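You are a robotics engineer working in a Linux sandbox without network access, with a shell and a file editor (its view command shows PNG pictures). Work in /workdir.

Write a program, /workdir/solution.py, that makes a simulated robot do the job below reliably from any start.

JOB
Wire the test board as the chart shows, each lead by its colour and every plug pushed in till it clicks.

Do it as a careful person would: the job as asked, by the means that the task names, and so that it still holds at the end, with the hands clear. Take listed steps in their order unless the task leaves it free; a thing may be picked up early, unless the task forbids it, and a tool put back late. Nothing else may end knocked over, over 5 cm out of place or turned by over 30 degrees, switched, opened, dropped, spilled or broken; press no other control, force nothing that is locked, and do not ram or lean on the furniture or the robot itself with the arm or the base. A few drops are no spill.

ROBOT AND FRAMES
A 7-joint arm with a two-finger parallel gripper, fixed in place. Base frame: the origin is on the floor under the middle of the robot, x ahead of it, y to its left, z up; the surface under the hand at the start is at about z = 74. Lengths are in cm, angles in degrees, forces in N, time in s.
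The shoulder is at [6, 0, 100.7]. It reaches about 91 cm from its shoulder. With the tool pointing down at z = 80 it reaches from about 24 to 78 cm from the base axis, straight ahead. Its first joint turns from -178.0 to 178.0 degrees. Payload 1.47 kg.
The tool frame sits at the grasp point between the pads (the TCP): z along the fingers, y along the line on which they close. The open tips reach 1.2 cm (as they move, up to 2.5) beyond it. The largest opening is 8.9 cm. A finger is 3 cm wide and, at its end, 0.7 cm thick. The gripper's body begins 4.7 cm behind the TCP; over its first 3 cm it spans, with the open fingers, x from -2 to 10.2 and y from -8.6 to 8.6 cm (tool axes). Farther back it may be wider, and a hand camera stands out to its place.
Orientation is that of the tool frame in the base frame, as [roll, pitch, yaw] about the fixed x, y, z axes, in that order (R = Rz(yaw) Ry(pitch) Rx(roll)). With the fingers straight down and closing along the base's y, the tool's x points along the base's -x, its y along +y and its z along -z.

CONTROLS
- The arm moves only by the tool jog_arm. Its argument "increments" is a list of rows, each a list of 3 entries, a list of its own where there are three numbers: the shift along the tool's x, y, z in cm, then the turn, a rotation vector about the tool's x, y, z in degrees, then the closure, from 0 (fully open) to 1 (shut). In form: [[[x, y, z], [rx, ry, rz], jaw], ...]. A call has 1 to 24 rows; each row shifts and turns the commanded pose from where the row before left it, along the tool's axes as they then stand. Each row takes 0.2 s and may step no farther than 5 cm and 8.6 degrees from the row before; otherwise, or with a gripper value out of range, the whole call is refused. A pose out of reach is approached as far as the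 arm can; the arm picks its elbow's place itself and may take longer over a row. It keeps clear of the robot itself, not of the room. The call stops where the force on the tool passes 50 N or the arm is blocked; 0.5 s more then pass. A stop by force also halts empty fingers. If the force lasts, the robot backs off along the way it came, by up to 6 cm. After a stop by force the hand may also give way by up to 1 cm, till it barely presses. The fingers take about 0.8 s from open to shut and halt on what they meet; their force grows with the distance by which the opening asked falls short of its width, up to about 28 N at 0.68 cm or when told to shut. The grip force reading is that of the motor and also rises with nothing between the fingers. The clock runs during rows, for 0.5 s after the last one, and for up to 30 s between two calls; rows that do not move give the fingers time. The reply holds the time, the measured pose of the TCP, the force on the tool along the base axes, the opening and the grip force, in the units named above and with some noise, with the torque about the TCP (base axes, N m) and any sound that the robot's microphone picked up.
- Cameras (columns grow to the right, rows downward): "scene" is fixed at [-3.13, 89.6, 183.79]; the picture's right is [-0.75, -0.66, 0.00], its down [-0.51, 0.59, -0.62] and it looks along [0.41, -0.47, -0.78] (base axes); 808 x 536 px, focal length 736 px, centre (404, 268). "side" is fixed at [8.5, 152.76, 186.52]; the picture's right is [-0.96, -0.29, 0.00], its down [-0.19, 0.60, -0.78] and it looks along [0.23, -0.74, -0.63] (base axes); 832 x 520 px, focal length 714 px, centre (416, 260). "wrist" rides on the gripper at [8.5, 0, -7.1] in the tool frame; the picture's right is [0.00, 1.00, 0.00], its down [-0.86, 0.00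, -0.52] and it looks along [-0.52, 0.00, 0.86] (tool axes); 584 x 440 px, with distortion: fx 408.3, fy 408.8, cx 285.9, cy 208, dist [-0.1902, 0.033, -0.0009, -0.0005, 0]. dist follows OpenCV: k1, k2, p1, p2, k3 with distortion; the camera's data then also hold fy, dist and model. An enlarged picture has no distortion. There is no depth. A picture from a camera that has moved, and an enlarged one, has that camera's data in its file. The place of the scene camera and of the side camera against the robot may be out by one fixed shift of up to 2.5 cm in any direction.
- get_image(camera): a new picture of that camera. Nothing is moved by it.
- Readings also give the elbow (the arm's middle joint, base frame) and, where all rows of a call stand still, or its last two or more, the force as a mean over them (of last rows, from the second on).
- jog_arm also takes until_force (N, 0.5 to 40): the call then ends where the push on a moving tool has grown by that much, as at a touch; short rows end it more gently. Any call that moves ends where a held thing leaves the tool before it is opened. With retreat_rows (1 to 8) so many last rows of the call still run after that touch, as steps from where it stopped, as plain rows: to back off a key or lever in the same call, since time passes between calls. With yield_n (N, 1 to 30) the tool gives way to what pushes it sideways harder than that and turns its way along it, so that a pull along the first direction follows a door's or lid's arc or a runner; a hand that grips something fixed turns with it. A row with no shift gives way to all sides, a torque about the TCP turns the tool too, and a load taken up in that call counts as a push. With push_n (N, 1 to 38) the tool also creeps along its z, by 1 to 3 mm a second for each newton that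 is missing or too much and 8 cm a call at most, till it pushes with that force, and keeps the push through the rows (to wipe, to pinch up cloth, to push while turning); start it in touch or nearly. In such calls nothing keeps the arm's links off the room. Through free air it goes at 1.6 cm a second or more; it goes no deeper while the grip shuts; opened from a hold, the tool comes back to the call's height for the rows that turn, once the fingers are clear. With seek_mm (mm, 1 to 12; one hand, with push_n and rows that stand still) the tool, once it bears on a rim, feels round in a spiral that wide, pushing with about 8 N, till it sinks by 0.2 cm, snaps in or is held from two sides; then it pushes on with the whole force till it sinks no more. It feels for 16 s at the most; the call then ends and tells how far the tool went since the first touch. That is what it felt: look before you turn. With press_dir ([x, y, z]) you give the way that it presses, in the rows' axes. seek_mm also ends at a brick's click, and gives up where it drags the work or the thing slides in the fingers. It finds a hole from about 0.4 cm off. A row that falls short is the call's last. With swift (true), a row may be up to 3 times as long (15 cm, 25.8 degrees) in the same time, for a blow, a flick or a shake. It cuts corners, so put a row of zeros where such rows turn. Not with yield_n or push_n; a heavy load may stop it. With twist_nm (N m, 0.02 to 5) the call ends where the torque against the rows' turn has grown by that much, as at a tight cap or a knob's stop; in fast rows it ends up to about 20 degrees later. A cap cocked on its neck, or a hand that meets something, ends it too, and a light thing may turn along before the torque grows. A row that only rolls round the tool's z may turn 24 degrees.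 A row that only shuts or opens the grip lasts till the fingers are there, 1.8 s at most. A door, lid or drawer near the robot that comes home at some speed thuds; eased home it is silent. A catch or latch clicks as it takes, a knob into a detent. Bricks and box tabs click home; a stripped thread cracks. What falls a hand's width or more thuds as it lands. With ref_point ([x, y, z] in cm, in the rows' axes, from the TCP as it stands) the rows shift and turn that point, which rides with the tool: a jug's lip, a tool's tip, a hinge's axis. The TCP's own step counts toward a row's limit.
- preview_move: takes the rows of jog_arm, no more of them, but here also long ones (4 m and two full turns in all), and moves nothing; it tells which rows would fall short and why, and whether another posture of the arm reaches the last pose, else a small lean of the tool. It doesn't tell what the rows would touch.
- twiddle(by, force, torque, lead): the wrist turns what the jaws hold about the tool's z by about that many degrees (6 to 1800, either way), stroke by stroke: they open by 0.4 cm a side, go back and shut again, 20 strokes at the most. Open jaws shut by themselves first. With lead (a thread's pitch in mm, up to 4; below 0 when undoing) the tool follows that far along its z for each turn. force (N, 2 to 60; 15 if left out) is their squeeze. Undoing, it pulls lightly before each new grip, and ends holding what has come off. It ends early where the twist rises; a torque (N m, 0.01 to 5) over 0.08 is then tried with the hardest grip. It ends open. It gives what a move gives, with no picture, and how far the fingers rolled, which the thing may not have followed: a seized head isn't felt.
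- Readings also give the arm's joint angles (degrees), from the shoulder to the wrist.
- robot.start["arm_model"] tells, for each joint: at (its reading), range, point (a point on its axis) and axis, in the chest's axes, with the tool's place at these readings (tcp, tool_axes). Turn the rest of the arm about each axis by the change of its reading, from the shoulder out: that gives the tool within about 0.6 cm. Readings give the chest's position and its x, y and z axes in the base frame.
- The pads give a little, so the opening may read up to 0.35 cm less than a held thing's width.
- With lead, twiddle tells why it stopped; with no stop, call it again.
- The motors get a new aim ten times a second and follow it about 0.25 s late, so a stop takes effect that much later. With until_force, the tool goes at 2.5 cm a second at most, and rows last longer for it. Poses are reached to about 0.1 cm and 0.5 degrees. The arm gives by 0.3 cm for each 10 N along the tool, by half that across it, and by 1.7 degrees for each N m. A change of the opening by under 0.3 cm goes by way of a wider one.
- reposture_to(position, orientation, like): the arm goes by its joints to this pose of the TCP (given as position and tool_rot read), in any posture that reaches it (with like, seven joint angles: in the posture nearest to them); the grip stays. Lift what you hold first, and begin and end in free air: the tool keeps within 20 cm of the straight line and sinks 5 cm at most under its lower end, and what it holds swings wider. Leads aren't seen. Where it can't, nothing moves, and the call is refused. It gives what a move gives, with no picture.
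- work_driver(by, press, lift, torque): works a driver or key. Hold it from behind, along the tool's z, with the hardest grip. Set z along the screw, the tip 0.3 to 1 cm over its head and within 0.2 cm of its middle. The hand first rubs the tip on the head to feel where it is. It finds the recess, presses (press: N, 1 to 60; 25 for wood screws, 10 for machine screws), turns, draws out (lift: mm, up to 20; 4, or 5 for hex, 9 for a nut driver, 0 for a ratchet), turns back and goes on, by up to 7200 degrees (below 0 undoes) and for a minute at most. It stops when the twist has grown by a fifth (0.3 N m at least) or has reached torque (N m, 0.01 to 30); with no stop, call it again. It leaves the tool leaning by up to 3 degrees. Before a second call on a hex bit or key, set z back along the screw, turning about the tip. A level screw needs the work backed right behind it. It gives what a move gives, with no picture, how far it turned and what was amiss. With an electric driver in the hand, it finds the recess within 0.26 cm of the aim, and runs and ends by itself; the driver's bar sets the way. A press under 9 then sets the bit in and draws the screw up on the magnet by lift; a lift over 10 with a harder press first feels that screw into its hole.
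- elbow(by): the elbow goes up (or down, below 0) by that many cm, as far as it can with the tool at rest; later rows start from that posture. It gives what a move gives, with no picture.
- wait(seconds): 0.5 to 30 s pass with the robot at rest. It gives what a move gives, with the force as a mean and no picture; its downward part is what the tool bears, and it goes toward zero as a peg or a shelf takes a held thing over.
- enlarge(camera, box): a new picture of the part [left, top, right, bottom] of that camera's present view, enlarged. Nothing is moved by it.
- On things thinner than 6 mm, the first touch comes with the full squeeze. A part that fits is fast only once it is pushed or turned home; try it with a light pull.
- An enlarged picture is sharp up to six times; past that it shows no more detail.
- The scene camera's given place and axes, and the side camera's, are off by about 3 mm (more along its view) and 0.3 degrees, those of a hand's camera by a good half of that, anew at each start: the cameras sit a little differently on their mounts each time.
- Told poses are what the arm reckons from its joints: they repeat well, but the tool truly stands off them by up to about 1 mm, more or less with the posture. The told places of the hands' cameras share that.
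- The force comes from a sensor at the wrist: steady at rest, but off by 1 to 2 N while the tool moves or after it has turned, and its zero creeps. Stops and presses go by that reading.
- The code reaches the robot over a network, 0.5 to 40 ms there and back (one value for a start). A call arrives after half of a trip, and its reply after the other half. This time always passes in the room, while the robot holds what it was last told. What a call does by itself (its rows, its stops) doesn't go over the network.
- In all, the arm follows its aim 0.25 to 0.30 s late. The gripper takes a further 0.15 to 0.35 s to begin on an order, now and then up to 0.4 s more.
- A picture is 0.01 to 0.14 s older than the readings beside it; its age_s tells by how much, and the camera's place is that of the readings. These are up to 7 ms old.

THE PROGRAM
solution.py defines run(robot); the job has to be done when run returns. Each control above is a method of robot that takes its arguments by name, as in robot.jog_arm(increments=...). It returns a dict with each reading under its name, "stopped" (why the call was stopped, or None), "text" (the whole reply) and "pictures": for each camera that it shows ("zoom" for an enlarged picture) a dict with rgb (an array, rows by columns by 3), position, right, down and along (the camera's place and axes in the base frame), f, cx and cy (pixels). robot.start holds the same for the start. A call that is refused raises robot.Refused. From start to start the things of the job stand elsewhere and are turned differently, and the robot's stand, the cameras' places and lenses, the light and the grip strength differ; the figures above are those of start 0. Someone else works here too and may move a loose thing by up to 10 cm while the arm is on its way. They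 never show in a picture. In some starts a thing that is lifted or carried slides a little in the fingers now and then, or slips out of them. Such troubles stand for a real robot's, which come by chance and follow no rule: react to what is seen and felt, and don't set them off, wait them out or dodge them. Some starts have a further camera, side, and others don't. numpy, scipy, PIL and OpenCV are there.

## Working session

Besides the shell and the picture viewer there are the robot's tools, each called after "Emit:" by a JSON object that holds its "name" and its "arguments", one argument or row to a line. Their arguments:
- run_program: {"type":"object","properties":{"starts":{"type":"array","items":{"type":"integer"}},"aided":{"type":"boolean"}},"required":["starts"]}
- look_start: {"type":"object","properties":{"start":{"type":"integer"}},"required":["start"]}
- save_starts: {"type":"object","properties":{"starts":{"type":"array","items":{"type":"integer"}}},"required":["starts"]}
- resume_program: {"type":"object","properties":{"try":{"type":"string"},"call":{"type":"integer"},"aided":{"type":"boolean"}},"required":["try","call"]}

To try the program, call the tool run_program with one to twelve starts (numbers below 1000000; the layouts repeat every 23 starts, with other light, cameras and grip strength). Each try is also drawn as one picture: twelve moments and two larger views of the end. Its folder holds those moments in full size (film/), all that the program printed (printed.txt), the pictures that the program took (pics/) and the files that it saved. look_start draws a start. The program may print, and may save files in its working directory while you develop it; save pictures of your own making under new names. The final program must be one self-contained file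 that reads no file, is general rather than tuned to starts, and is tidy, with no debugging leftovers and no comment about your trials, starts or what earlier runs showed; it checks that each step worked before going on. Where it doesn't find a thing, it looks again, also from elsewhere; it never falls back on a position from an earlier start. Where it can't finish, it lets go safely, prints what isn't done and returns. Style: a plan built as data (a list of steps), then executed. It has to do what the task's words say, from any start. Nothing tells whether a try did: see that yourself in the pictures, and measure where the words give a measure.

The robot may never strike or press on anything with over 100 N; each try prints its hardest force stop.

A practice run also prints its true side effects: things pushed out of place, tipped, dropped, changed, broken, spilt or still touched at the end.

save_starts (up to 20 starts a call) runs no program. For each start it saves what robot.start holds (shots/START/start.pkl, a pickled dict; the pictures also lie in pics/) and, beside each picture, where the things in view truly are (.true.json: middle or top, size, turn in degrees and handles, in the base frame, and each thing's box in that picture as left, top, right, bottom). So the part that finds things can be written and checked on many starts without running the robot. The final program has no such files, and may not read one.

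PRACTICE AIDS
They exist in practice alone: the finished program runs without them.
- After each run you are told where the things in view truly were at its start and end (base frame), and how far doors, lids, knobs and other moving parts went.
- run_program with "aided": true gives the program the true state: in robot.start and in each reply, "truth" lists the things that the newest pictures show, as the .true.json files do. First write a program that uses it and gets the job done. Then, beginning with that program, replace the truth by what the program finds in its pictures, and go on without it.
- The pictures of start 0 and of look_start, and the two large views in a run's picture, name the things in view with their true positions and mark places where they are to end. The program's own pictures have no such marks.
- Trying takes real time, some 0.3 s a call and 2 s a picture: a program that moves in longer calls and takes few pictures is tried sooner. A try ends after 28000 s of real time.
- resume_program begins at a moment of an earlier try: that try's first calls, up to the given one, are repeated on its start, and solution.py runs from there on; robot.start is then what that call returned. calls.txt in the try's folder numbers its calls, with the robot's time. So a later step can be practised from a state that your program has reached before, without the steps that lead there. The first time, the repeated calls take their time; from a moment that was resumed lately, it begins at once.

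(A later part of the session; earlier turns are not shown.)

```bash
cd /workdir && cat src/e_grasp.py
```

```text
# ---------------------------------------------------------------- choosing grasps

@functools.lru_cache(maxsize=None)
def hand_points(opening):
    """Points along the edges of the hand's parts, in the tool frame."""
    points = []
    for corners in hand_parts(opening):
        for i, j in {tuple(sorted(edge)) for face in ConvexHull(corners).simplices
                     for edge in itertools.combinations(face, 2)}:
            gap = 0.7 if corners[:, 2].max() > -7 else 2.0
            points.append(np.linspace(corners[i], corners[j], int(np.linalg.norm(corners[i] - corners[j]) / gap) + 2))
    points = np.concatenate(points)
    return points[np.unique(np.round(points / 0.3), axis=0, return_index=True)[1]]


def board_distance(points):
    """How far each point is from the board and the chart; exact where they are near."""
    distance = -points[..., 0] + BASE_PLATE[0][0]
    near = distance < 1.5
    close = points[near]
    distance[near] = np.min([box_distance(close, box) for box in BOARD_BOXES]
                            + [box_distance(CHART.local(close), CHART_SHEET)], axis=0)
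    return distance


def clearance(tool, opening):
    return board_distance(tool.apply(hand_points(round(opening, 1)))).min()


def obstacles(scene, colour, around, spare, reach=8.0):
    """Points near a place, with their weights and whether a sliding finger would push them aside.

    The lead's own parts within `spare` of the place are left out."""
    groups = [(scene.clutter, 2.0, np.inf, None)] + [(plug.points(), 2.0, -np.inf, plug.colour) for plug in scene.loose]
    stiff_cable = grid(np.arange(-4.8, -2.5, 0.3), [0], [0]).reshape(-1, 3)
    groups += [(np.r_[plug.points(), plug.pose.apply(stiff_cable)], 3.0, np.inf, plug.colour) for plug in scene.seated]
    for name, cable in scene.cables.items():
        leg = (cable[:, 0] > -9.0) & (cable[:, 2] > 2.2)
        groups += [(cable[leg], 2.0, np.inf, name), (cable[~leg], 1.0, 0.65, name)]
    points, weights, yields = [], [], []
    for group, weight, yields_above, name in groups:
        distance = np.linalg.norm((group - around)[:, :2], axis=1)
        points.append(group[(distance < reach) & (distance > (spare if name == colour else -1))])
        weights.append(np.full(len(points[-1]), weight))
        yields.append(points[-1][:, 2] > yields_above)
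    return np.concatenate(points), np.concatenate(weights), np.concatenate(yields)


def crowding(places, axes, openings, points, weights, shutting=True):
    """For each hand pose, how badly the fingers would land on these points or shut on them."""
    x, y, z = np.moveaxis((np.float32(points)[None] - np.float32(places)[:, None]) @ np.float32(axes), -1, 0)
    x, y = np.abs(x), np.abs(y) - np.float32(openings)[:, None] / 2
    plate = np.minimum(FINGER_HALF_WIDTH - x, FINGER_TIP - z)
    caught = np.minimum(plate, -y)
    touched = np.max([np.minimum(plate, np.minimum(y, FINGER_THICKNESS - y)),
                      np.minimum(np.minimum(0.9 - x, 1.55 - z), np.minimum(y, 1.3 - y)),
                      np.minimum(np.minimum(0.7 - x, -0.2 - 0.8 * y - z), np.minimum(y, 5.1 - y))], axis=0)
    return (3.0 * shutting * (weights * ramp(caught, -0.3, 0.1)).max(axis=1, initial=0)
            + 2.0 * (weights * ramp(touched, -0.4, 0.1)).max(axis=1, initial=0))


def ways_in(scene, plug, places, axes, openings, costs):
    """For each grasp, the best way in and how crowded it is: straight down, or down nearby and along the plug."""
    centre, cable = plug.pose.p, scene.cables[plug.colour]
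    points, weights, yields = obstacles(scene, plug.colour, centre, 4.0)
    crowded, slides = crowding(places, axes, openings, points, weights), np.zeros_like(places)
    if (costs + crowded).min() > 1.2:
        pushed = crowding(places, axes, openings, points, weights * np.where(yields, 0.25, 1.0))
        chosen = np.argsort(costs + pushed)[:200]
        points, weights, yields = obstacles(scene, plug.colour, centre, 8.0, 10.0)
        own = cable[np.abs(np.linalg.norm(cable - centre, axis=1) - 5.3) < 2.7]
        for length in (2.5, -2.5, 4.0, -4.0, 5.5, -5.5):
            slide = length * unit(plug.pose.R[:, 0] * [1, 1, 0])
            entry = places[chosen] - slide, axes[chosen], openings[chosen]
            midway = places[chosen] - slide / 2, axes[chosen], openings[chosen]
            total = (0.7 + 0.1 * abs(length) + pushed[chosen] + crowding(*entry, points, weights)
                     + crowding(*midway, points, weights * (weights > 1) * ~yields)
                     + crowding(*entry, own, 0.7, shutting=False))
            better = total < crowded[chosen]
            crowded[chosen[better]], slides[chosen[better]] = total[better], slide
    return slides, crowded


def repeats(places, axes, failures):
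    """For each hand pose, a cost for being much like those that have failed."""
    return sum(2.5 * (np.linalg.norm(places - pose.p, axis=1) < 0.8) * (np.sum(axes * pose.R, axis=(1, 2)) > 2.95)
               for pose in failures)


def place_hands(target, options):
    """Hand poses astride a target, for rows of (heading, lean, roll, opening, tip height, ahead, aside).

    The tip height is that of the fingers' lowest corner over the table; ahead is how far their
    front corners lie beyond the target's middle."""
    heading, lean, roll, opening, height, ahead, aside = options.T
    axes = Rotation.from_euler("ZXY", np.c_[heading, roll, -lean], degrees=True).as_matrix() * [1, -1, -1]
    forward = np.c_[np.cos(np.radians(heading)), np.sin(np.radians(heading)), 0 * heading]
    sag = np.abs(axes[:, 2, 0]) * FINGER_HALF_WIDTH + np.abs(axes[:, 2, 1]) * (opening / 2 + FINGER_THICKNESS)
    rules = np.stack([np.tile(Z, (len(options), 1)), forward, axes[:, :, 1]], axis=1)
    wanted = np.c_[height + sag - target[2], ahead - FINGER_HALF_WIDTH * np.sum(axes[:, :, 0] * forward, axis=1), aside]
    tips = target + np.linalg.solve(rules, wanted[..., None])[..., 0]
    return tips - FINGER_TIP * axes[:, :, 2], axes


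def bite(places, axes, sides):
    """For each hand pose, the share of the two given sets of points that the worse pad covers."""
    x, _, z = np.moveaxis((sides.reshape(-1, 3)[None] - places[:, None]) @ axes, -1, 0)
    covered = ramp(np.abs(x), 1.6, 1.3) * ramp(z, FINGER_TIP, FINGER_TIP - 0.25)
    return covered.reshape(len(places), 2, -1).mean(axis=2).min(axis=1)


@dataclass
class Move:
    """A way to handle a plug: with no opening the shut fingers rake it out from the board."""
    cost: float
    plug: Plug
    tool: Pose
    opening: float = 0.0
    slide: np.ndarray = field(default_factory=lambda: np.zeros(3))  # the fingers' last stretch, along the table
    socket: str = None  # None if the hold only serves to shift the plug
    landing: Pose = None  # where to dangle the lead, if it has to be laid anew first


def best_feasible(arm, costs, move_at):
    """The cheapest of these moves that is in reach and keeps off the board, or None."""
    best, solved = None, 0
    for index in np.argsort(costs):
        if costs[index] >= (best.cost if best else 30) or solved > 40:
            break
        move = move_at(index)
        room = clearance(move.tool, move.opening)
        move.cost += 3 * max(0.0, 0.55 - room)
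        if room > 0.12 and (best is None or move.cost < best.cost):
            entry = move.tool.shifted(-move.slide)
            way = [withdrawn(move.tool)] + ([entry, withdrawn(entry)] if move.slide.any() else [])
            if all(clearance(pose, move.opening) > 0.12 for pose in way):
                solved += 1
                if all(map(arm.reaches, [move.tool] + way)) and overhead(arm, move):
                    best = move
    return best


def withdrawn(tool, distance=3.5):
    return tool.shifted(-distance * tool.R[:, 2])


def overhead(arm, move):
    """The pose high over a move from which the hand comes down to it, or None."""
    near = withdrawn(move.tool)
    poses = (Pose(np.r_[near.p[:2], max(height, near.p[2])], near.R) for height in (SAFE_HEIGHT, 15.0))
    return next((pose for pose in poses if arm.reaches(pose) and clearance(pose, move.opening) > 0.5), None)


def home_pose(arm, socket, held):
    """A tool pose in reach that has the held plug home in a socket, rolled about its pin if need be; or None."""
    for roll in (0, 14, -14, 28, -28):
        tool = seat(socket) @ Pose(R=turn(X, roll)) @ held.inverse()
        if clearance(tool, RELEASE_OPENING) < 0.05:
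            return None
        if arm.reaches(tool, least_bend=38) and arm.reaches(tool.shifted(3 * Z - 4 * X)):
            return tool
    return None


def drooped(held, degrees):
    """A held plug's pose if it pointed lower by this much, with its pin's tip where it was."""
    tip = Pose((BODY[0] + PIN_LENGTH) * X)
    return held @ tip @ Pose(R=turn(Y, degrees)) @ tip.inverse()


def squared(held):
    """A held plug's pose as the flat pads leave it: midway between them and parallel to them."""
    x = unit(held.R[:, 0] * [1, 0, 1])
    return Pose(held.p * [1, 0, 1], np.c_[x, -Y, np.cross(x, -Y)])


def against_board(plug):
    """Whether a loose plug lies so near the sockets that seated plugs would shut it in."""
    return plug.pose.p[0] > -6.2 and abs(plug.pose.p[1]) < 28.5


def lies_under(scene, plug):
    """Whether another lead lies across this plug."""
    points, _, _ = obstacles(scene, plug.colour, plug.pose.p, 9.0)
    x, y, z = plug.pose.local(points).T
    return np.sum((np.abs(x) < 2.3) & (np.abs(y) < 0.6) & (z > 0.4) & (z < 3.0)) >= 3


def plug_grasp(arm, scene, plug, socket, shift_cost, failures):
    """The best grasp of a plug: one that can seat it in this socket, or for a further cost one that can shift it."""
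    pose = plug.pose
    pitch, tilt = pose.pitch, np.degrees(np.arcsin(pose.R[2, 1]))
    heights = [0.05, 0.5, 0.75] if pose.p[2] < 1.5 else [max(0.05, pose.p[2] - drop) for drop in (1.3, 0.7, 0.2)]
    turned = {0: (28, 20, 12, 3), 180: (3, 15)}
    options = np.array([(pose.heading + flip, lean + (-pitch if flip else pitch), roll, opening, height, ahead, aside)
                        for flip, leans in turned.items() for lean in leans
                        for roll in (0, -7, 7, -13, 13, -19, 19)
                        for opening, aside in ((2.8, 0), (2.1, 0), (2.1, -0.15), (2.1, 0.15))
                        for height in heights for ahead in (1.1, 0.5, -0.3, 2.2, 3.1)
                        if lean < 15 or abs(roll) < 15])
    places, axes = place_hands(pose.p, options)
    sides = np.array([grid(np.linspace(-1.3, 1.3, 7), [y], np.linspace(-0.5, 0.55, 6)) for y in (-0.7, 0.7)])
    hold = bite(places, axes, pose.apply(sides.reshape(2, -1, 3)))
    options, places, axes, hold = (values[hold > 0.05] for values in (options, places, axes, hold))
    heading, lean, roll, opening, height, ahead, aside = options.T
    flipped = heading != pose.heading
    skew = np.abs(roll - np.where(flipped, -tilt, tilt))
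    seats = ~flipped & (ahead < 1.2) & (hold > 0.2) & (skew < 10) & (lean - pitch > 8)
    stances = np.c_[lean, height, ahead]
    for stance in np.unique(stances[seats], axis=0):
        alike = np.flatnonzero(seats & (stances == stance).all(axis=1))
        straightest = alike[np.argmin(skew[alike])]
        held = squared(Pose(places[straightest], axes[straightest]).inverse() @ pose)
        seats[alike] = home_pose(arm, socket, held) is not None
    costs = (shift_cost * ~seats + 6 * np.maximum(0.33 - hold, 0) + 0.04 * skew + 0.015 * np.abs(lean - 22)
             + 0.5 * (2.8 - opening) + 1.5 * np.abs(aside) + 0.2 * np.abs(ahead - 1.1)
             + repeats(places, axes, failures))
    slides, crowded = ways_in(scene, plug, places, axes, opening, costs)
    costs += crowded + 1.0 * lies_under(scene, plug)
    return best_feasible(arm, costs, lambda i: Move(costs[i], plug, Pose(places[i], axes[i]), opening[i], slides[i],
                                                    socket if seats[i] else None))


def rake_stroke(arm, scene, plug, failures):
    """The best place for the shut fingers between the board and a plug's lead, or None."""
    centre, cable = plug.pose.p, scene.cables[plug.colour]
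    own = np.r_[plug.points(), cable[np.linalg.norm(cable - centre, axis=1) < 10]]
    others = np.concatenate([other.points() for other in scene.plugs if other is not plug] + [scene.clutter])
    spots = grid(np.arange(-7.0, -1.0, 0.2), centre[1] + np.arange(-8, 8.1, 0.8), [0.0]).reshape(-1, 3)

    def swept(points, half_width):
        offsets = points[None] - spots[:, None]
        return (np.abs(offsets[..., 1]) < half_width) & (offsets[..., 0] < 0) & (points[:, 0] > RAKE_END - 1.5)

    caught = swept(own, 1.0) & (own[:, 2] < 2.0)
    lever = np.where(caught, np.linalg.norm(own - centre, axis=1), np.inf).min(axis=1)
    gap = spots[:, 0] - np.where(caught, own[:, 0], -np.inf).max(axis=1)
    spot_costs = 2.5 + 0.2 * lever + 0.5 * np.abs(gap - 1.0) + 1.0 * swept(others, 2.0).any(axis=1)
    places, axes, costs = [], [], []
    for side, roll in itertools.product((1, -1), (15, 25, 35, 43)):
        hand = hand_axes(90 * side, 0, -roll * side)
        corner = hand @ [0, -side * FINGER_THICKNESS, FINGER_TIP]
        places.append(spots[spot_costs < 8] + RAKE_HEIGHT * Z - corner)
        axes.append(np.tile(hand, (len(places[-1]), 1, 1)))
        costs.append(spot_costs[spot_costs < 8] + 0.015 * roll)
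    places, axes, costs = map(np.concatenate, (places, axes, costs))
    points, weights, _ = obstacles(scene, None, centre, 0.0, 11.0)
    costs += crowding(places, axes, np.zeros(len(costs)), points, weights) + repeats(places, axes, failures)
    return best_feasible(arm, costs, lambda i: Move(costs[i], plug, Pose(places[i], axes[i])))


def bother(scene, colour, lying):
    """How much the other leads would be in the way of a plug that is laid down so."""
    points, weights, _ = obstacles(scene, colour, lying.p, 9.0)
    x, y, z = lying.local(points).T
    gap = np.maximum(np.abs(x + 0.3) - 2.4, np.abs(y) - 0.7)
    return (weights * (ramp(gap, 0.7, 0.1) + ramp(gap, 2.2, 1.2) * np.where(z > -0.1, 1.0, 0.3))).max(initial=0)


def bowing(one_end, other_end):
    """A cost for how near to the table's edge a cable would bow out between these two ends."""
    chord = min(np.linalg.norm((one_end - other_end)[:2]), CABLE_LENGTH)
    reach = np.sqrt(3 / 8 * chord * (CABLE_LENGTH - chord)) - (one_end[0] + other_end[0]) / 2
    return 0.4 * max(0.0, reach - SAFE_STRIP)


def resting_place(arm, scene, colour, held, far_end, fast, rng):
    """A tool pose that lays the held plug on a free spot with its cable well stretched, or None.

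    far_end is where the cable's other end was last known to be; unless that is fast, it may be dragged along."""
    here = (arm.pose @ held).p
    side = np.copysign(1, here[1] - far_end[1])
    slack = CABLE_LENGTH - np.linalg.norm((far_end - here)[:2])
    far_end = far_end + min(slack, 0) * unit(far_end - here) * (not fast)
    found = []
    for spot in grid(np.arange(-18, -7.4, 0.75), np.arange(-34, 36.1, 1.0), [BODY[2]]).reshape(-1, 3):
        way = np.linalg.norm((spot - here)[:2])
        if fast:
            facing = np.sign(spot[1] - far_end[1])
            fits = abs(spot[1] - far_end[1]) > STRETCH - 4 and np.linalg.norm(spot - far_end) < CABLE_LENGTH - 3
        else:
            facing, fits = side, -4 < side * (spot[1] - here[1]) - max(here[0] - spot[0], 0) < 9 + max(slack, 0)
        for heading in (90, 65, 40) if fits else ():
            lying = Pose(spot, turn(Z, facing * heading))
            found.append((bother(scene, colour, lying) + bowing(outlet(lying), far_end) + 0.06 * way
                          + 0.015 * abs(heading - 80) + 0.5 * max(0.0, spot[0] + 8.5) + 0.4 * rng.random(), lying))
    for _, lying in sorted(found, key=lambda item: item[0])[:80]:
        tool, regrasp = lying @ held.inverse(), Pose(lying.p + 3 * Z, hand_axes(lying.heading, 12))
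        if clearance(tool, RELEASE_OPENING) > 0.5 and arm.reaches(tool) and arm.reaches(regrasp):
            return tool
    return None


def aloft(x, y, side):
    """Poses for the plug by which a lead dangles: first pointing to one side, then such as are easier to reach."""
    return [Pose(np.array([x, y, DANGLE_HEIGHT]), turn(Z, side * heading) @ turn(Y, -pitch))
            for heading, pitch in ((88, 0), (60, 15), (35, 25), (10, 30))]


def landing_place(arm, scene, plug, sockets, rng):
    """Where to hold one end of a dangling lead so that the other comes down on a free spot.

    Returns the socket for the held end and the held plug's pose, which points the way to go; or None."""
    found = []
    for (socket, side), stretch, x in itertools.product(zip(sockets, (1, -1)), (27, 30, 33), (-8, -10.5, -13, -15.5)):
        y = SOCKETS[socket] - side * stretch
        for top in aloft(x, y, side) if abs(y) < 34 else ():
            tail = Pose(np.array([x - 7.0 * top.R[0, 0], y, BODY[2]]), turn(Z, -90 * side))
            cost = (bother(scene, plug.colour, tail) + bowing(outlet(tail), outlet(seat(socket)))
                    + 0.1 * abs(tail.p[0] + 11) + 0.5 * max(0.0, -SAFE_STRIP - tail.p[0])
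                    + top.R[0, 0] + 0.01 * abs(y - plug.pose.p[1]) + 0.5 * rng.random())
            found.append((cost, socket, top))
    usual_hold = Pose(np.array([-1.2, 0.0, 2.7]), hand_axes(0, 16))
    return next(((socket, top) for _, socket, top in sorted(found, key=lambda item: item[0])
                 if arm.reaches(top @ usual_hold)), None)
```

```bash
cd /workdir && cat src/f_job.py
```

```text
# ---------------------------------------------------------------- the job

class Wirer:
    """The steps of the job, and what they have found out so far."""

    def __init__(self, robot):
        self.robot, self.arm = robot, Arm(robot)
        self.mount = tool_pose(robot.start).inverse() @ View(robot.start["pictures"]["wrist"]).camera
        self.rng = np.random.default_rng(0)
        self.outlook = functools.lru_cache(maxsize=None)(self.outlook)
        self.face_views = []  # the board's face as it was first seen
        self.wiring = {}  # colour: its two sockets, the left one first
        self.clicked = {}  # socket: the colour of the plug that clicked into it
        self.setbacks = dict.fromkeys(COLOURS, 0.0)
        self.shifts = dict.fromkeys(COLOURS, 0)  # how often a lead was merely shifted since its last click
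        self.failures = []  # the hand poses that were tried in vain since the last click
        self.unseen = dict.fromkeys(COLOURS, 0)  # for how many surveys a lead has lacked a plug
        self.pops = 0  # plugs that were heard to come out and are not yet accounted for
        self.scene = None
        self.far_end = None  # where the cable's other end lies, while a plug is held

    # ---- looking

    def outlook(self, camera, target):
        """A tool pose in reach from which the wrist camera looks at a target from about this place."""
        arm, camera, target = self.arm, np.array(camera, float), np.array(target, float)
        outward = unit((camera - arm.frame.local(arm.kinematics.shoulder)) * [1, 1, 0])
        facing = np.degrees(np.arctan2(outward[1], outward[0]))
        choices = itertools.product((0, 3, -3, 6, -6, 10, -10, -14), (0, 5, 10),
                                    (0, facing / 2, facing, 60, -60, 100, -100))
        for shift, rise, spin in sorted(choices, key=lambda c: abs(c[0]) + 1.2 * c[1] + abs(c[2]) / 10):
            place = camera + shift * outward + rise * Z
            along = unit(target - place)
            down = unit(np.cross(along, turn(Z, spin) @ -Y))
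            tool = Pose(place, np.c_[np.cross(down, along), down, along]) @ self.mount.inverse()
            joints = arm.kinematics.solve(arm.frame @ tool)
            if joints is not None and joints[3] < 158 and clearance(tool, FULL_OPENING) > 4:
                return tool
        return None

    def shots_from(self, stations):
        """Go to each (camera place, target) in turn and yield a wrist picture with the tool's pose in the room."""
        for camera, target in stations:
            tool = self.outlook(tuple(camera), target)
            if tool is not None:
                self.arm.travel(tool)
                yield self.arm.picture(), tool_pose(self.arm.reading)

    def views(self, shots):
        return [View(picture, self.arm.frame, self.arm.camera_offset) for picture, _ in shots]

    def lead_view(self, picture, tool, opening):
        frame = self.arm.frame
        return LeadView(picture, frame, self.arm.camera_offset, frame.inverse() @ tool, opening)

    def close_view(self, point, reach):
        """An enlarged wrist picture of what lies within reach of a point."""
        arm, start = self.arm, self.robot.start["pictures"]["wrist"]
        view = View(start)
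        view.camera = arm.pose @ self.mount
        size = np.array(view.rgb.shape[1::-1])
        half = np.minimum(size / size[1] * reach * start["f"] / np.linalg.norm(point - view.camera.p), size / 2)
        middle = np.clip(view.project(point), half, size - half)
        return self.lead_view(arm.picture(np.r_[middle - half, middle + half]), tool_pose(arm.reading), arm.opening)

    def rise(self):
        """Take the empty hand up and away from the board."""
        for _ in range(3):
            here = self.arm.pose
            if here.p[2] < SAFE_HEIGHT - 2:
                self.arm.move(Pose(np.array([min(here.p[0], -7.0), here.p[1], SAFE_HEIGHT]), here.R))

    def survey(self, pops, widely):
        """Look at all the leads, and measure the board anew if it no longer stands where it did."""
        arm = self.arm
        arm.jaw = 1.0
        arm.stay()
        stations = SURVEY
        if widely:
            stations = [(camera + self.rng.uniform(-3, 3, 3), target) for camera, target in WIDE_SURVEY]
        shots = list(self.shots_from(stations if arm.pose.p[1] > 0 else stations[::-1]))
        facing = [view for view in self.views(shots) if view.camera.p[0] < -10]
        marks, drift = fit_board(facing, functools.partial(find_labels, self.face_views), 1e-3)
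        #DBG log("drift", marks, drift.p, "%.2f" % drift.heading)
        if marks < 4 or np.abs(drift.apply(box_corners(BASE_PLATE)) - box_corners(BASE_PLATE)).max() > 0.3:
            self.measure_board()
        views = [self.lead_view(picture, tool, 0.0) for picture, tool in shots]
        self.scene = Scene(views, self.clicked, pops)
        #DBG debug_scene(self, views)

    # ---- finding the board and the chart

    def spot_board(self):
        """Find the board roughly with the room's cameras, or failing that by looking round."""
        arm, start = self.arm, self.robot.start
        table = Pose(np.r_[arm.kinematics.shoulder[:2], TABLE_HEIGHT_GUESS])
        fixed = [name for name in start["pictures"] if name != "wrist"]
        pictures = [start["pictures"][name] for name in fixed]
        for azimuth in (0, 45, 90, -45, -90, None):
            for picture in pictures:
                score, pose = match_block_tops([View(picture)], table, 90, 1.0, np.arange(-180, 180, 4))
                if score > 0.65:
                    arm.frame = pose
                    return
            if azimuth is not None:
                arm.travel(Pose(table.apply(turn(Z, azimuth) @ [36, 0, 42]), hand_axes(azimuth, 45)))
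                pictures = [arm.picture()] + [self.robot.get_image(camera=name)["pictures"][name] for name in fixed]
        raise Trouble("the test board was not found")

    def measure_board(self):
        """Find the wrist camera's true place and the board's exact pose: from its sockets, later from their labels."""
        arm = self.arm
        here = arm.pose
        if here.p[0] > -6:
            arm.move(Pose(np.array([-6.0, here.p[1], max(here.p[2], 28.0)]), here.R))
        arm.set_opening(FULL_OPENING)
        marks, rise = find_sockets, 10.0
        if self.face_views:
            marks, rise = functools.partial(find_labels, self.face_views), 1e-3
        for shift in (0, 4, -4):
            stations = [((-7, shift, 42), (-4, shift, 0))]
            stations += [((-22, y + shift, 27), (-5, y + shift, 0)) for y in (15, 0, -15)]
            shots = list(self.shots_from(stations))
            offsets = [offset for offset in itertools.starmap(camera_offset, shots) if offset is not None]
            if offsets and not self.face_views:
                arm.camera_offset = np.median(offsets, axis=0)
            _, rough = match_block_tops(self.views(shots), Pose(), 11, 0.35, np.arange(-18, 18.1, 1.0))
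            arm.frame = arm.frame @ rough
            found, exact = fit_board(self.views(shots[1:]), marks, rise)
            arm.frame = arm.frame @ exact
            self.outlook.cache_clear()
            #DBG log("board", offsets, rough.p, exact.p, exact.heading, (rough @ exact).p, (rough @ exact).heading, found)
            if found >= 7:
                self.face_views = self.face_views or self.views(shots[1:])
                return
        raise Trouble("the board's sockets were not found")

    def study_chart(self):
        stations = [((-14 + back, aside, 48), (11, aside, 17)) for back, aside in ((0, 0), (-4, 4), (2, -4), (-6, 0))]
        for shot in self.shots_from(stations):
            rows = read_chart(*self.views([shot]), self.face_views)
            if rows:
                self.wiring = {colour: sorted((device, letter), key=SOCKETS.get, reverse=True)
                               for device, colour, letter in rows}
                return
        raise Trouble("the chart could not be read")

    # ---- deciding what to take next

    def open_sockets(self, colour):
        return [socket for socket in self.wiring[colour] if self.clicked.get(socket) != colour]

    def anchored(self, colour):
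        return colour in self.clicked.values()

    def mate_of(self, plug):
        """The plug at the lead's other end, or None if it was not seen."""
        return next((other for other in self.scene.plugs if other.colour == plug.colour and other is not plug), None)

    def side_of(self, plug):
        """+1 for a lead's left end, -1 for its right end."""
        mate = self.mate_of(plug)
        return 1 if (plug.pose.p[1] > mate.pose.p[1] if mate else plug.pose.R[1, 0] > 0) else -1

    def errands(self, colour):
        """For each plug of a lead that could be taken next: (handicap, plug, its socket).

        The socket is None where the whole lead has to be drawn out and laid anew, on top of the others.
        A half-wired lead comes first, then one near the table's edge, then one that seated plugs
        would soon shut in; a lead that lies under others has to wait."""
        sockets, setbacks = self.open_sockets(colour), self.setbacks[colour]
        plugs = [plug for plug in self.scene.plugs if plug.colour == colour]
        for plug in plugs if sockets else ():
            mate = self.mate_of(plug)
            free = [socket for socket in sockets if not (mate and mate.socket == socket)]
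            if self.clicked.get(plug.socket) == colour:
                yield -5.0 + 0.3 * setbacks, plug, None
            elif plug.socket in free or len(free) == 1:
                yield -12.0 + setbacks, plug, plug.socket if plug.socket in free else free[0]
            else:
                depth = min(other.pose.p[0] - 5.0 * (abs(other.pose.p[1]) > 28.5) for other in plugs) + 14
                plugged = [self.scene.plugged(other) for other in self.scene.crossings(colour)]
                urgency = max(depth, 0.3 * depth, 13.0 * self.scene.exposure(colour) - 2.0)
                handicap = setbacks - urgency + 3.0 * plugged.count(False)
                side = self.side_of(plug)
                socket = free[0 if side > 0 else 1]
                stretch = side * (SOCKETS[socket] - mate.pose.p[1]) if mate else 0.0
                if stretch > STRETCH - 1 and not against_board(mate) and not any(plugged):
                    slack = 0.1 * max(0.0, STRETCH + 8 - stretch)
                    yield handicap + slack + bowing(outlet(seat(socket)), outlet(mate.pose)), plug, socket
                else:
                    yield handicap + 2.0, plug, None

    def moves_for(self, plug, socket):
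        """The ways in which the hand could deal with a plug."""
        arm, scene, colour = self.arm, self.scene, plug.colour
        socket, landing = (socket, None) if socket else (
            landing_place(arm, scene, plug, self.wiring[colour], self.rng) or (self.wiring[colour][0], None))
        grasp = plug_grasp(arm, scene, plug, socket, 3.0 + self.shifts[colour], self.failures)
        if grasp and (grasp.socket or plug.socket is None):
            grasp.landing = landing
            yield grasp
        if plug.socket is None and against_board(plug) and not (grasp and grasp.cost < 2.5):
            stroke = rake_stroke(arm, scene, plug, self.failures)
            if stroke:
                stroke.cost += 0.5 * self.shifts[colour]
                yield stroke

    def choose_move(self):
        errands = [errand for colour in self.wiring for errand in self.errands(colour)]
        best = (np.inf, None)
        for handicap, plug, socket in sorted(errands, key=lambda errand: errand[0]):
            for move in self.moves_for(plug, socket) if handicap < best[0] else ():
                #DBG log("option", plug.colour, plug.pose.p, round(plug.pose.heading), "%.2f + %.2f" % (handicap, move.cost), move.opening, move.socket, move.landing and move.landing.p, move.slide.any())
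                if handicap + move.cost < best[0]:
                    best = (handicap + move.cost, move)
        return best[1]

    # ---- handling a plug

    def free_move(self, *goals, **options):
        stopped = self.arm.move(*goals, **options)
        if stopped:
            raise Trouble(f"a move was stopped: {stopped}")

    def feel_to(self, goal, step):
        """Move the fingers among the leads. Where they touch a little early they ease off, else they go back."""
        arm, start = self.arm, self.arm.pose
        if arm.move(goal, step=step, until_force=3.0):
            if np.linalg.norm(arm.pose.p - goal.p) > 0.45:
                arm.move(start, step=step, until_force=4.0)
                raise Trouble("the fingers met something beside the plug")
            arm.move(arm.pose.shifted(0.15 * Z))

    def reach_for(self, move):
        """Bring the fingers down beside a plug, after a close look at it; returns the plug's pose."""
        arm, plug, near = self.arm, move.plug, withdrawn(move.tool)
        arm.travel(overhead(arm, move))
        arm.jaw = 1 - move.opening / FULL_OPENING
        self.free_move(near.shifted(1.5 * Z), step=3.0)
        self.free_move(near, step=0.6)
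        pose, tool = plug.pose, move.tool
        if move.opening:
            view = self.close_view(plug.pose.p, 5.0)
            pose = fit_plug([view], plug.colour, plug.pose, (0.5, 0.5, 0.05, 1, 1, 10))[0]
            score = plug_scores([view], plug.colour, pose.p[None], pose.R[None])[0]
            #DBG debug_fit("near", view, plug.colour, pose, plug.pose, 0, score)
            if score < 0.6 or np.linalg.norm(pose.p - plug.pose.p) > 0.8:
                raise Trouble(f"the {plug.colour} plug is not where it was seen")
            swing = turn(Z, wrap(pose.heading - plug.pose.heading))
            refined = Pose(np.r_[pose.p[:2], plug.pose.p[2]] + swing @ (tool.p - plug.pose.p), swing @ tool.R)
            tool = refined if clearance(refined, move.opening) > 0.05 else tool
        entry = tool.shifted(-move.slide)
        self.free_move(*([withdrawn(entry)] if move.slide.any() else []), withdrawn(entry, 2.0), step=1.0)
        self.feel_to(entry, 0.25)
        if move.slide.any():
            self.feel_to(arm.pose.shifted(move.slide), 0.4)
        return pose

    def rake(self, move):
        """Sweep a plug out from the board with the shut fingers."""
        arm = self.arm
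        self.reach_for(move)
        tips = move.tool.apply([0, 0, FINGER_TIP])
        arm.move(move.tool.shifted(min(RAKE_END - tips[0], -4.0) * X), step=0.4, until_force=8.0)
        arm.move(withdrawn(arm.pose.shifted(0.3 * X), 3.0), step=0.5, until_force=4.0)
        self.back_out()

    def take(self, move):
        """Shut the fingers on a plug; returns its pose in the tool frame."""
        arm, pose = self.arm, self.reach_for(move)
        arm.set_opening(0)
        if not 1.2 < arm.opening < 1.95:
            raise Trouble(f"the fingers shut to {arm.opening} cm on the {move.plug.colour} plug")
        return arm.pose.inverse() @ pose

    def ease_off(self, distance):
        """Give way to a cable that tugs at the hand, as far as the board allows."""
        arm = self.arm
        goal = arm.pose.shifted(distance * unit(arm.force + 1e-6))
        goal.p[2] = max(goal.p[2], min(arm.pose.p[2], 4.0))
        if clearance(goal, arm.opening) > 0.3:
            arm.move(goal, step=0.5, until_force=6.0)

    def back_out(self):
        """Raise the empty hand from among the leads, slipping free of any that hooks on it."""
        arm = self.arm
        for _ in range(5):
            here = arm.pose
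            goal = Pose(np.r_[here.p[:2], SAFE_HEIGHT - 1] - X * np.clip(here.p[0] + 7, 0, 5), here.R)
            if here.p[2] > SAFE_HEIGHT - 2 or not arm.move(goal, step=0.5, until_force=4.0):
                return
            self.ease_off(2.0)

    def carry(self, *goals):
        """Move a held plug gently; its lead must not catch on anything."""
        stopped = self.arm.move(*goals, step=0.5, until_force=6.0)
        if self.arm.opening < 1.0:
            raise Trouble("the plug slipped out")
        if stopped:
            self.ease_off(2.5)
            raise Snag("the lead caught on something")

    def route(self, goal):
        """Waypoints to a tool pose, bowed away from the board as far as the hand needs."""
        poses = self.arm.path(self.arm.pose, goal, 2.0)
        arch = np.sqrt(np.sin(np.pi * np.arange(1, len(poses) + 1) / len(poses)) + 1e-9)
        for bow in np.arange(0, 12, 1.5):
            bowed = [pose.shifted(-bow * share * X) for pose, share in zip(poses, arch)]
            if all(clearance(pose, 1.5) > 1.0 for pose in bowed[:-1]):
                break
        return bowed

    def lift(self, plug, height):
        """Raise a plug, drawing it back along its cable and away from the board or out of its socket."""
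        here = self.arm.pose
        back = -unit(plug.pose.R[:, 0] * [1, 1, 0])
        back[0] = min(back[0], 0.0) if plug.pose.p[0] > -10 else back[0]
        out = -X * np.clip(plug.pose.p[0] + 8, 0, 3)
        rise = max(height - plug.pose.p[2], 1.0) * Z
        if plug.socket:
            self.clicked.pop(plug.socket, None)
            self.arm.move(here.shifted(-2.5 * X), step=0.3, until_force=25.0)
            self.arm.sounds.clear()
            self.carry(here.shifted(-4 * X + rise))
        elif lies_under(self.scene, plug):
            self.carry(here.shifted(3.5 * back + 0.3 * Z), here.shifted(4 * back + out + rise))
        else:
            self.carry(here.shifted(0.3 * out + 0.8 * Z), here.shifted(2.0 * back + out + rise))

    def lay_out(self, move, held):
        """Draw a lead out from under the others till it dangles, and pay it out along the table toward its socket."""
        arm, top, side = self.arm, move.landing, self.side_of(move.plug)
        here = arm.pose @ held
        crossings = self.scene.crossings(move.plug.colour).values()
        beyond = max([side * here.p[1]] + [np.max(side * places) + 15 for places in crossings])
        raised = next((pose for reach in (38, 30, 20, 10) for pose in aloft(-11.0, side * min(beyond, reach), side)
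                       if arm.reaches(pose @ held.inverse())), top)
        low = Pose(np.array([top.p[0], SOCKETS[move.socket], CARRY_HEIGHT + 3]), turn(Z, top.heading))
        stations = [here.shifted([min(-9.0 - here.p[0], 0.0), 0, 3]), Pose(np.r_[raised.p[:2], 22.0], raised.R),
                    raised, top, top.shifted((low.p - top.p) * [0, 0.55, 0.35]), low]
        for station in stations:
            self.carry(*self.route(station @ held.inverse()))
        self.far_end = top.p * [1, 1, 0]

    def bring_down(self):
        """Lower a held plug over the free strip of table, at a slant so that its lead lies down stretched.

        Returns the spot over which it began."""
        here = self.arm.pose
        x, y, z = np.clip(here.p[0], -14.0, -8.0), *here.p[1:]
        side, drop = -np.copysign(1, y), max(z - 10.0, 0.0)
        for place in ((x, y, z - 0.1 * drop), (x, y + 0.75 * side * drop, z - drop)):
            self.arm.move(Pose(np.array(place), here.R), step=0.5, until_force=6.0)
        return np.array([x, y, 0.0])

    def let_go(self):
        arm = self.arm
        arm.set_opening(max(RELEASE_OPENING, arm.opening + 0.5))
        arm.move(withdrawn(arm.pose), step=0.5, until_force=4.0)

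    def lay_down(self, colour, held):
        """Lay the held plug on a free spot."""
        arm = self.arm
        if arm.pose.p[2] > 15:
            below = self.bring_down()
            self.far_end = self.far_end if self.anchored(colour) else below
        tool = resting_place(arm, self.scene, colour, held, self.far_end, self.anchored(colour), self.rng)
        if tool is None:
            raise Trouble(f"there is no free spot for the {colour} plug")
        self.carry(*self.route(Pose(np.r_[tool.p[:2], arm.pose.p[2]], tool.R)))
        arm.move(tool.shifted(0.1 * Z), step=0.4, until_force=3.0)
        self.let_go()
        self.back_out()

    def push_home(self, socket, held):
        """Bring the held plug to its socket and push; tells whether it clicked."""
        arm = self.arm
        level = home_pose(arm, socket, held)
        if level is None:
            return False
        self.carry(*self.route(level.shifted([-3.7, 0, CARRY_HEIGHT - SOCKET_HEIGHT])))
        for force, spiral, up, tip in PUSHES:
            home = home_pose(arm, socket, drooped(held, tip)) or level
            self.carry(home.shifted([-3.3, 0, up + 0.15]))
            #DBG debug_hand(self, held)
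            arm.move(home.shifted([-0.1, 0, up]), step=0.22, until_force=4.0)
            #DBG log("touch", arm.pose.p - home.p)
            at_board, heard = arm.pose.p[0] > home.p[0] - PIN_LENGTH - 1.0, len(arm.sounds)
            if at_board:
                arm.stay(3, push_n=force, seek_mm=spiral, press_dir=(arm.pose.R.T @ X).tolist())
            #DBG log("pushed", tip, arm.pose.p - home.p, arm.sounds, "roll %.0f" % np.degrees(np.arcsin(-home.R[2, 1])))
            if arm.sounds[heard:] and arm.sounds[-1].endswith("snap"):
                return True
            arm.move(arm.pose.shifted(-2.0 * X), step=0.3)
            if not at_board or arm.opening < 1.0:
                break
        return False

    def seat_plug(self, move, held):
        """Take the held plug to its socket, laying its lead out first if need be; tells whether it clicked."""
        try:
            self.lift(move.plug, CARRY_HEIGHT)
            if move.landing:
                self.lay_out(move, held)
            return self.push_home(move.socket, held)
        except Snag:
            #DBG log("SNAG")
            self.setbacks[move.plug.colour] += 4.0 * self.anchored(move.plug.colour)
            return False

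    def handle(self, move):
        """Take a plug and seat it, or shift it to where it can be taken better; tells whether it clicked."""
        colour, mate = move.plug.colour, self.mate_of(move.plug)
        self.shifts[colour] += move.socket is None
        if not move.opening:
            self.rake(move)
            return False
        held = self.take(move)
        self.far_end = outlet(mate.pose) if mate else move.plug.pose.p - self.side_of(move.plug) * CABLE_LENGTH * Y
        #DBG debug_hand(self, held)
        if move.socket is None or self.arm.opening > 1.5:
            overboard = move.plug.pose.p[0] < -20 and self.unseen[colour]
            self.lift(move.plug, DANGLE_HEIGHT if overboard else 3.0)
        elif self.seat_plug(move, squared(held)):
            self.clicked[move.socket] = colour
            self.let_go()
            return True
        self.lay_down(colour, held)
        return False

    def recover(self):
        """Set down whatever the fingers hold, let go and take the hand up."""
        arm = self.arm
        if arm.jaw == 1.0 and arm.opening > 0.2 and arm.pose.p[2] > 3.5:
            self.bring_down()
            arm.move(Pose(np.r_[arm.pose.p[:2], 2.5], arm.pose.R), step=0.4, until_force=3.0)
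        if arm.opening > 0.2:
            self.let_go()
        self.back_out()

    def take_stock(self):
        """Look at the table anew and strike off plugs that have come out; tells whether all others are seen in."""
        self.rise()
        self.pops += " ".join(self.arm.sounds).count("pop")
        self.arm.sounds.clear()
        self.survey(self.pops, widely=any(self.unseen.values()))
        for colour in COLOURS:
            found = sum(plug.colour == colour for plug in self.scene.plugs)
            self.unseen[colour] = self.unseen[colour] + 1 if found < 2 else 0
        seen = {plug.socket: plug.colour for plug in self.scene.seated}
        empty = [socket for socket, colour in self.clicked.items() if seen.get(socket) != colour]
        gone = [socket for socket in empty if self.unseen[self.clicked[socket]] not in (1, 2)]
        self.clicked = {socket: colour for socket, colour in self.clicked.items() if socket not in gone}
        self.pops = min(self.pops, len(empty) - len(gone))
        #DBG log("seen", len(seen), "clicked", len(self.clicked), "empty", empty, "pops", self.pops, "unseen", {c: n for c, n in self.unseen.items() if n})
        return not empty

    def attempt(self, move):
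        """Make a move, and note how it went for the choice of the next one."""
        #DBG debug_grasp(move)
        colour = move.plug.colour
        try:
            if self.handle(move):
                self.setbacks[colour], self.shifts[colour], self.failures = 0.0, 0, []
                return
        except Trouble as trouble:
            print(f"Starting over with the {colour} lead: {trouble}")
            #DBG log("TROUBLE", trouble)
            self.setbacks[colour] += 1.0
            self.recover()
        self.setbacks[colour] += 0.5 * bool(move.socket)
        self.failures.append(move.tool)

    def wire(self):
        """Seat one plug after another, looking at the table anew each time, till all are seen to be in."""
        idle = 0
        for _ in range(MOST_ROUNDS):
            move = None
            try:
                if self.take_stock() and not self.missing():
                    return
                if 1 not in self.unseen.values():
                    move = self.choose_move()
            except Trouble as trouble:
                print(f"Looking again: {trouble}")
            idle = 0 if move else idle + 1
            if move:
                self.attempt(move)
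            elif idle >= MOST_IDLE_ROUNDS:
                raise Trouble("no further plug can be found or reached")
        raise Trouble("too many rounds")

    def missing(self):
        return [f"the {colour} lead is not in {socket}"
                for colour in self.wiring for socket in self.open_sockets(colour)]


PLAN = [
    ("find the board", Wirer.spot_board),
    ("measure its sockets", Wirer.measure_board),
    ("read the chart", Wirer.study_chart),
    ("plug in every lead", Wirer.wire),
    ("clear the hand", Wirer.rise),
]


def run(robot):
    #DBG robot = Logged(robot)
    wirer = Wirer(robot)
    for number, (_, step) in enumerate(PLAN):
        try:
            step(wirer)
        except Trouble as trouble:
            print(f"Not done: {', '.join(name for name, _ in PLAN[number:])} ({trouble}).", *wirer.missing(), sep="\n")
            with contextlib.suppress(Trouble):
                wirer.recover()
            return
    print("The board is wired as the chart shows.")
```

```bash
cd /workdir && cat t16.py t25.py tv.py && cat src/z_debug.py && ls runs | tail -50 && ls runs/022_start251 | head -30
```

```text
from replay import *
run=sys.argv[1]; w=load(run)
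for n in map(int,sys.argv[2:]):
    V=survey_views(w,n); S=Scene(V,{},0); w.clicked={p.socket:p.colour for p in S.seated}; w.scene=S; print(n,w.clicked)
    for c in w.wiring:
      for h,g,so in w.errands(c):
        t=time.time(); M=list(w.moves_for(g,so))
        print('  ',g.colour,g.pose.p,round(g.pose.heading),'h%.1f'%h,so,[('%.2f'%G.cost,G.socket,float(G.opening),'l%.0f r%.0f'%(np.degrees(np.arcsin(G.tool.R[2,0])),np.degrees(np.arcsin(-G.tool.R[2,1]))),(G.landing and G.landing.p,round(G.slide@g.pose.R[:,0],1)) if G.opening else G.tool.apply([0,0,2.45])) for G in M],'%.1fs'%(time.time()-t))
from tv import *
import multiprocessing as mp
def scene_of(run,f,g,clicked={}):
    mount=Pose(np.array([8.5,0,-7.1]),np.array([[0,1,0],[-.856,0,-.517],[-.517,0,.856]]).T); V=[]
    for _,n in g:
        p=load_pic(run,n); V.append(LeadView(p,f,np.zeros(3),View(p,f).camera@mount.inverse(),0.))
    return Scene(V,clicked,0)
def job(run):
    f=frame_of(run); G=[g for g in surveys(run)[1:] if len(g)>2]
    S=scene_of(run,f,G[0]); im=top(run,f,G[0],5)
    pickle.dump((f.p,f.R),open(run+'/frame.pkl','wb'))
    s=' | '.join('%s %5.1f %5.1f %s'%(c[0],min([p.pose.p[0] for p in S.plugs if p.colour==c]+[0]),np.percentile(S.cables[c][:,0],3),''.join(o[0] for o in S.crossings(c)).ljust(2)) for c in ('yellow','white','red','green','blue'))
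    return int(run.split('start')[1])%23,s,im
if __name__=='__main__':
    R=sorted(glob.glob('runs/021*')+glob.glob('runs/022*')); R=[r for r in R if not r.endswith('233')]
    with mp.Pool(4) as p: O=sorted(p.map(job,R),key=lambda o:o[0])
    for l,s,_ in O: print('%2d'%l,s)
    I=[o[2] for o in O]+[0*O[0][2]]
    cv2.imwrite('v/all.jpg',np.vstack([np.hstack(I[i:i+3]) for i in range(0,24,3)]))
"""Top views of each survey of a final-build run: tv.py RUN out t0 t1"""
from dev import *
from PIL import Image
def load_pic(run,n,name='wrist'):
    d=json.load(open(f'{run}/pics/{n:03d}_{name}.json')); d['rgb']=np.array(Image.open(f'{run}/pics/{n:03d}_{name}.png').convert('RGB')); return d
def calls(run): return [(int(l.split()[0]),float(l.split()[1]),l.split()[3]) for l in open(run+'/calls.txt')]
def surveys(run):
    ks=sorted(int(os.path.basename(f).split('_')[0]) for f in glob.glob(run+'/pics/*_wrist.png'))[1:]
    C=[c for c in calls(run) if c[2]=='get_image']; G=[]
    for c,k in zip(C,ks):
        if G and c[0]-G[-1][-1][0][0]<=2: G[-1].append((c,k))
        else: G.append([(c,k)])
    return G
def frame_of(run):
    s=[load_pic(run,0,'scene')]; _,f=match_block_tops([View(s[0])],Pose(np.array([6,0,74.])),90,1.0,np.arange(-180,180,4))
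    g=surveys(run)[0][:4]; P=[load_pic(run,k) for _,k in g]
    f=f@match_block_tops([View(p,f) for p in P],Pose(),11,0.35,np.arange(-18,18.1,1.0))[1]
    return f@fit_board([View(p,f) for p in P[1:]],find_sockets,10.)[1]
def top(run,f,g,k=7):
    P=grid(np.arange(4,-30,-1/k),np.arange(50,-50,-1/k),[0.3])[:,:,0]; im=np.zeros(P.shape[:2]+(3,),np.float32); best=np.full(P.shape[:2],1e9)
    mount=Pose(np.array([8.5,0,-7.1]),np.array([[0,1,0],[-.856,0,-.517],[-.517,0,.856]]).T)
    for _,n in g:
        v=View(load_pic(run,n),f); tool=v.camera@mount.inverse()
        hand=cv2.dilate(np.uint8(v.cover([tool.apply(p) for p in hand_parts(0.)[:6]])),np.ones((15,15)))
        d=np.linalg.norm(P-v.camera.p,axis=-1); d[v.sample(hand,P,1.)>0]=1e9; m=d<best; best[m]=d[m]; im[m]=v.colours(P[m],0)
    im=bgr(im); cv2.putText(im,'%s call %d t%.0f'%(run[-3:],g[-1][0][0],g[-1][0][1]),(5,20),0,.6,(0,0,255),2)
    for x in (-10,-20): cv2.line(im,(0,int((4-x)*k)),(12,int((4-x)*k)),(0,0,0),2)
    return im
if __name__=='__main__':
    run=sys.argv[1]; f=frame_of(run); t0,t1=map(float,sys.argv[3:5])
    I=[top(run,f,g) for g in surveys(run)[1:] if t0<=g[-1][0][1]<=t1 and len(g)>2]
    if len(I)%2: I.append(0*I[0])
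    cv2.imwrite(sys.argv[2],np.vstack([np.hstack(I[i:i+2]) for i in range(0,len(I),2)]))


import pickle, time
np.set_printoptions(precision=2, suppress=True, linewidth=200)
_LOG = {"n": 0, "t": 0.0, "f": None, "last": None}
COL = {'red': (0, 0, 255), 'yellow': (0, 220, 255), 'green': (0, 200, 0), 'blue': (255, 80, 0), 'white': (255, 255, 255)}
def log(*a):
    with open("log.txt", "a") as f:
        print("%d t%.0f" % (_LOG["n"], _LOG["t"]), *a, *(["cpu %.1f" % time.process_time()] if a[0] in ("drift", "seen", "MOVE") else []), file=f)
def _bgr(rgb): return np.ascontiguousarray(np.clip(rgb, 0, 255).astype(np.uint8)[:, :, ::-1])
class Logged:
    def __init__(s, robot): s.r = robot; s.start = robot.start; s.Refused = robot.Refused; s.arm = None; s.calls = {}
    def __getattr__(s, name):
        def f(**k):
            if _LOG["t"] > 1700 and not _LOG.get("over"): _LOG["over"] = 1; raise SystemExit("dev time cap")
            _LOG["n"] += 1
            try: r = getattr(s.r, name)(**k)
            except s.r.Refused as e:
                log("  REFUSED", name, e); raise
            _LOG["t"] = r.get("time", _LOG["t"]); _LOG["last"] = r
            if r.get("truth"): _LOG["truth"] = r["truth"]
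            s.calls[_LOG["n"]] = {a: b for a, b in r.items() if a not in ("pictures", "text")}
            if name not in ("get_image", "enlarge"):
                P = _LOG["arm"].frame.inverse() @ tool_pose(r) if "arm" in _LOG else tool_pose(r)
                log("  .", name[:4], len(k.get("increments", [])), {a: b for a, b in k.items() if a in ("until_force", "push_n")} or "", P.p,
                    "F", r["contact_force"], "o", r["opening"], "q", np.round(r["joint angles"]).astype(int), r.get("heard", ""), (r["stopped"] or "")[:110])
            return r
        return f
_init = Arm.__init__
def _arm_init(self, robot): _init(self, robot); _LOG["arm"] = self
Arm.__init__ = _arm_init
def draw_scene(S, V, k=10):
    P = grid(np.arange(6, -30, -1 / k), np.arange(46, -46, -1 / k), [0.3])[:, :, 0]
    im = np.zeros(P.shape[:2] + (3,), np.float32); best = np.full(P.shape[:2], 1e9)
    for v in V:
        d = np.linalg.norm(P - v.camera.p, axis=-1); d[v.sample(v.hand.astype(np.uint8), P, 1.) > 0] = 1e9; m = d < best; best[m] = d[m]; im[m] = v.colours(P[m], 0)
    im = _bgr(im * 0.6); px = lambda p: (int((46 - p[1]) * k), int((6 - p[0]) * k))
    for c, pts in S.cables.items():
        for p in pts: cv2.circle(im, px(p), 1, COL[c] if p[2] < 0.6 else (255, 0, 255) if p[2] < 1.2 else (255, 255, 0) if p[2] < 2.5 else (0, 128, 255), -1)
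    for g in S.plugs:
        q = g.pose.apply([[1.5, .7, 0], [2.4, 0, 0], [1.5, -.7, 0], [-1.5, -.7, 0], [-1.5, .7, 0]]); cv2.polylines(im, [np.array([px(p) for p in q])], True, COL[g.colour], 1)
        cv2.putText(im, g.socket or '%.1f' % g.pose.p[2], px(g.pose.p + [2, 1, 0]), 0, .4, (255, 255, 255))
    return im
def debug_scene(w, views):
    im = draw_scene(w.scene, views); cv2.putText(im, str(_LOG["n"]), (5, 20), 0, .7, (255, 255, 255))
    _LOG["im"] = (im, "scene_%03d.jpg" % _LOG["n"]); cv2.imwrite(_LOG["im"][1], im)
    a = w.arm
    pickle.dump(dict(frame=(a.frame.p, a.frame.R), off=a.camera_offset, calls=w.robot.calls, wiring=w.wiring,
                     start={k: v for k, v in w.robot.start.items() if k != "pictures"}), open("state.pkl", "wb"))
    sc = {k: max(plug_scores(views, c, seat(k).p[None], seat(k).R[None])[0] for c in COLOURS) for k in SOCKETS}
    log("seat scores min in %.2f max out %.2f" % (min([v for k, v in sc.items() if k in w.clicked] + [9]), max([v for k, v in sc.items() if k not in w.clicked] + [-9])))
    log("SCENE", "; ".join("%s %.1f %.1f %.1f %d" % (g.colour[0], *g.pose.p, g.pose.heading) for g in w.scene.loose))
def debug_grasp(g):
    R = g.tool.R
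    log("MOVE", g.plug.colour, g.plug.pose.p, g.socket, g.landing and g.landing.p, "cost %.2f" % g.cost, "o", g.opening, "slide %.1f" % (g.slide @ g.plug.pose.R[:, 0]), "tool", g.tool.p, "lean %.0f roll %.0f" % (np.degrees(np.arcsin(R[2, 0])), np.degrees(np.arcsin(-R[2, 1]))),
        "held", g.plug and g.tool.local(g.plug.pose.p))
    im, name = _LOG["im"]
    for part in hand_parts(g.opening)[0:6:3]:
        q = g.tool.apply(part[part[:, 2] > 2])[[0, 1, 3, 2]]
        cv2.polylines(im, [np.array([(int((46 - p[1]) * 10), int((6 - p[0]) * 10)) for p in q])], True, (0, 0, 0), 2)
    cv2.imwrite(name, im)
def debug_fit(name, view, colour, pose, before, support, extra):
    d = before.inverse() @ pose
    log("FIT", name, colour, "shift", d.p, "turn", Rotation.from_matrix(d.R).as_rotvec(degrees=True), "support", support, extra)
    im = _bgr(view.rgb)
    for P, c in ((before, (255, 0, 255)), (pose, (0, 0, 0))):
        cv2.polylines(im, [cv2.convexHull(np.round(view.project(P.apply(BODY_SURFACE)) * 8).astype(np.int32))], True, c, 1, cv2.LINE_AA, 3)
    cv2.circle(im, tuple(int(a) for a in view.project(pose.apply([2.4, 0, 0]))), 3, (0, 0, 255), -1)
    cv2.putText(im, "%d %s" % (_LOG["n"], name), (5, 25), 0, .8, (255, 255, 255), 2)
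    cv2.imwrite("fit_%03d_%s.jpg" % (_LOG["n"], name), im)
def true_plugs(w):
    T = _LOG.get("truth") or []
    if isinstance(T, dict): T = T.get("things", [])
    return [(t["name"][:-5], w.arm.frame.local(t["centre"]), t) for t in T if t["name"].endswith("plug")]
def debug_hand(w, held):
    a = w.arm; expected = a.pose @ held
    view = w.close_view(expected.p, 3.4)
    T = sorted(true_plugs(w), key=lambda t: np.linalg.norm(t[1] - expected.p))
    if T: log("TRUE in hand", T[0][0], expected.local(T[0][1]), T[0][2].get("tilt"), T[0][2].get("size"), "o", a.opening)
    im = _bgr(view.rgb)
    cv2.polylines(im, [cv2.convexHull(np.round(view.project(expected.apply(BODY_SURFACE)) * 8).astype(np.int32))], True, (255, 0, 255), 1, cv2.LINE_AA, 3)
    cv2.putText(im, "%d hand" % _LOG["n"], (5, 25), 0, .8, (255, 255, 255), 2)
    cv2.imwrite("fit_%03d_hand.jpg" % _LOG["n"], im)
    pickle.dump(dict(tool=(a.pose.p, a.pose.R), held=(held.p, held.R), frame=(a.frame.p, a.frame.R), off=a.camera_offset, true=T[:1], o=a.opening), open("hand_%03d.pkl" % _LOG["n"], "wb"))
017_start24
017_start25
017_start28
017_start3
017_start7
017_start8
018_start28
019_start12
019_start13
019_start14
019_start16
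019_start18
019_start19
019_start28
019_start3
020_start20
020_start22
020_start32
020_start36
020_start38
020_start39
020_start44
020_start48
021_start100
021_start102
021_start103
021_start104
021_start109
021_start92
021_start93
021_start95
021_start96
021_start97
021_start98
021_start99
022_start232
022_start233
022_start239
022_start243
022_start244
022_start245
022_start246
022_start248
022_start249
022_start250
022_start251
022_start252
023_start245
024_start245
025_start251
calls.txt
film
film.png
frame.pkl
pics
printed.txt
solution.py
```

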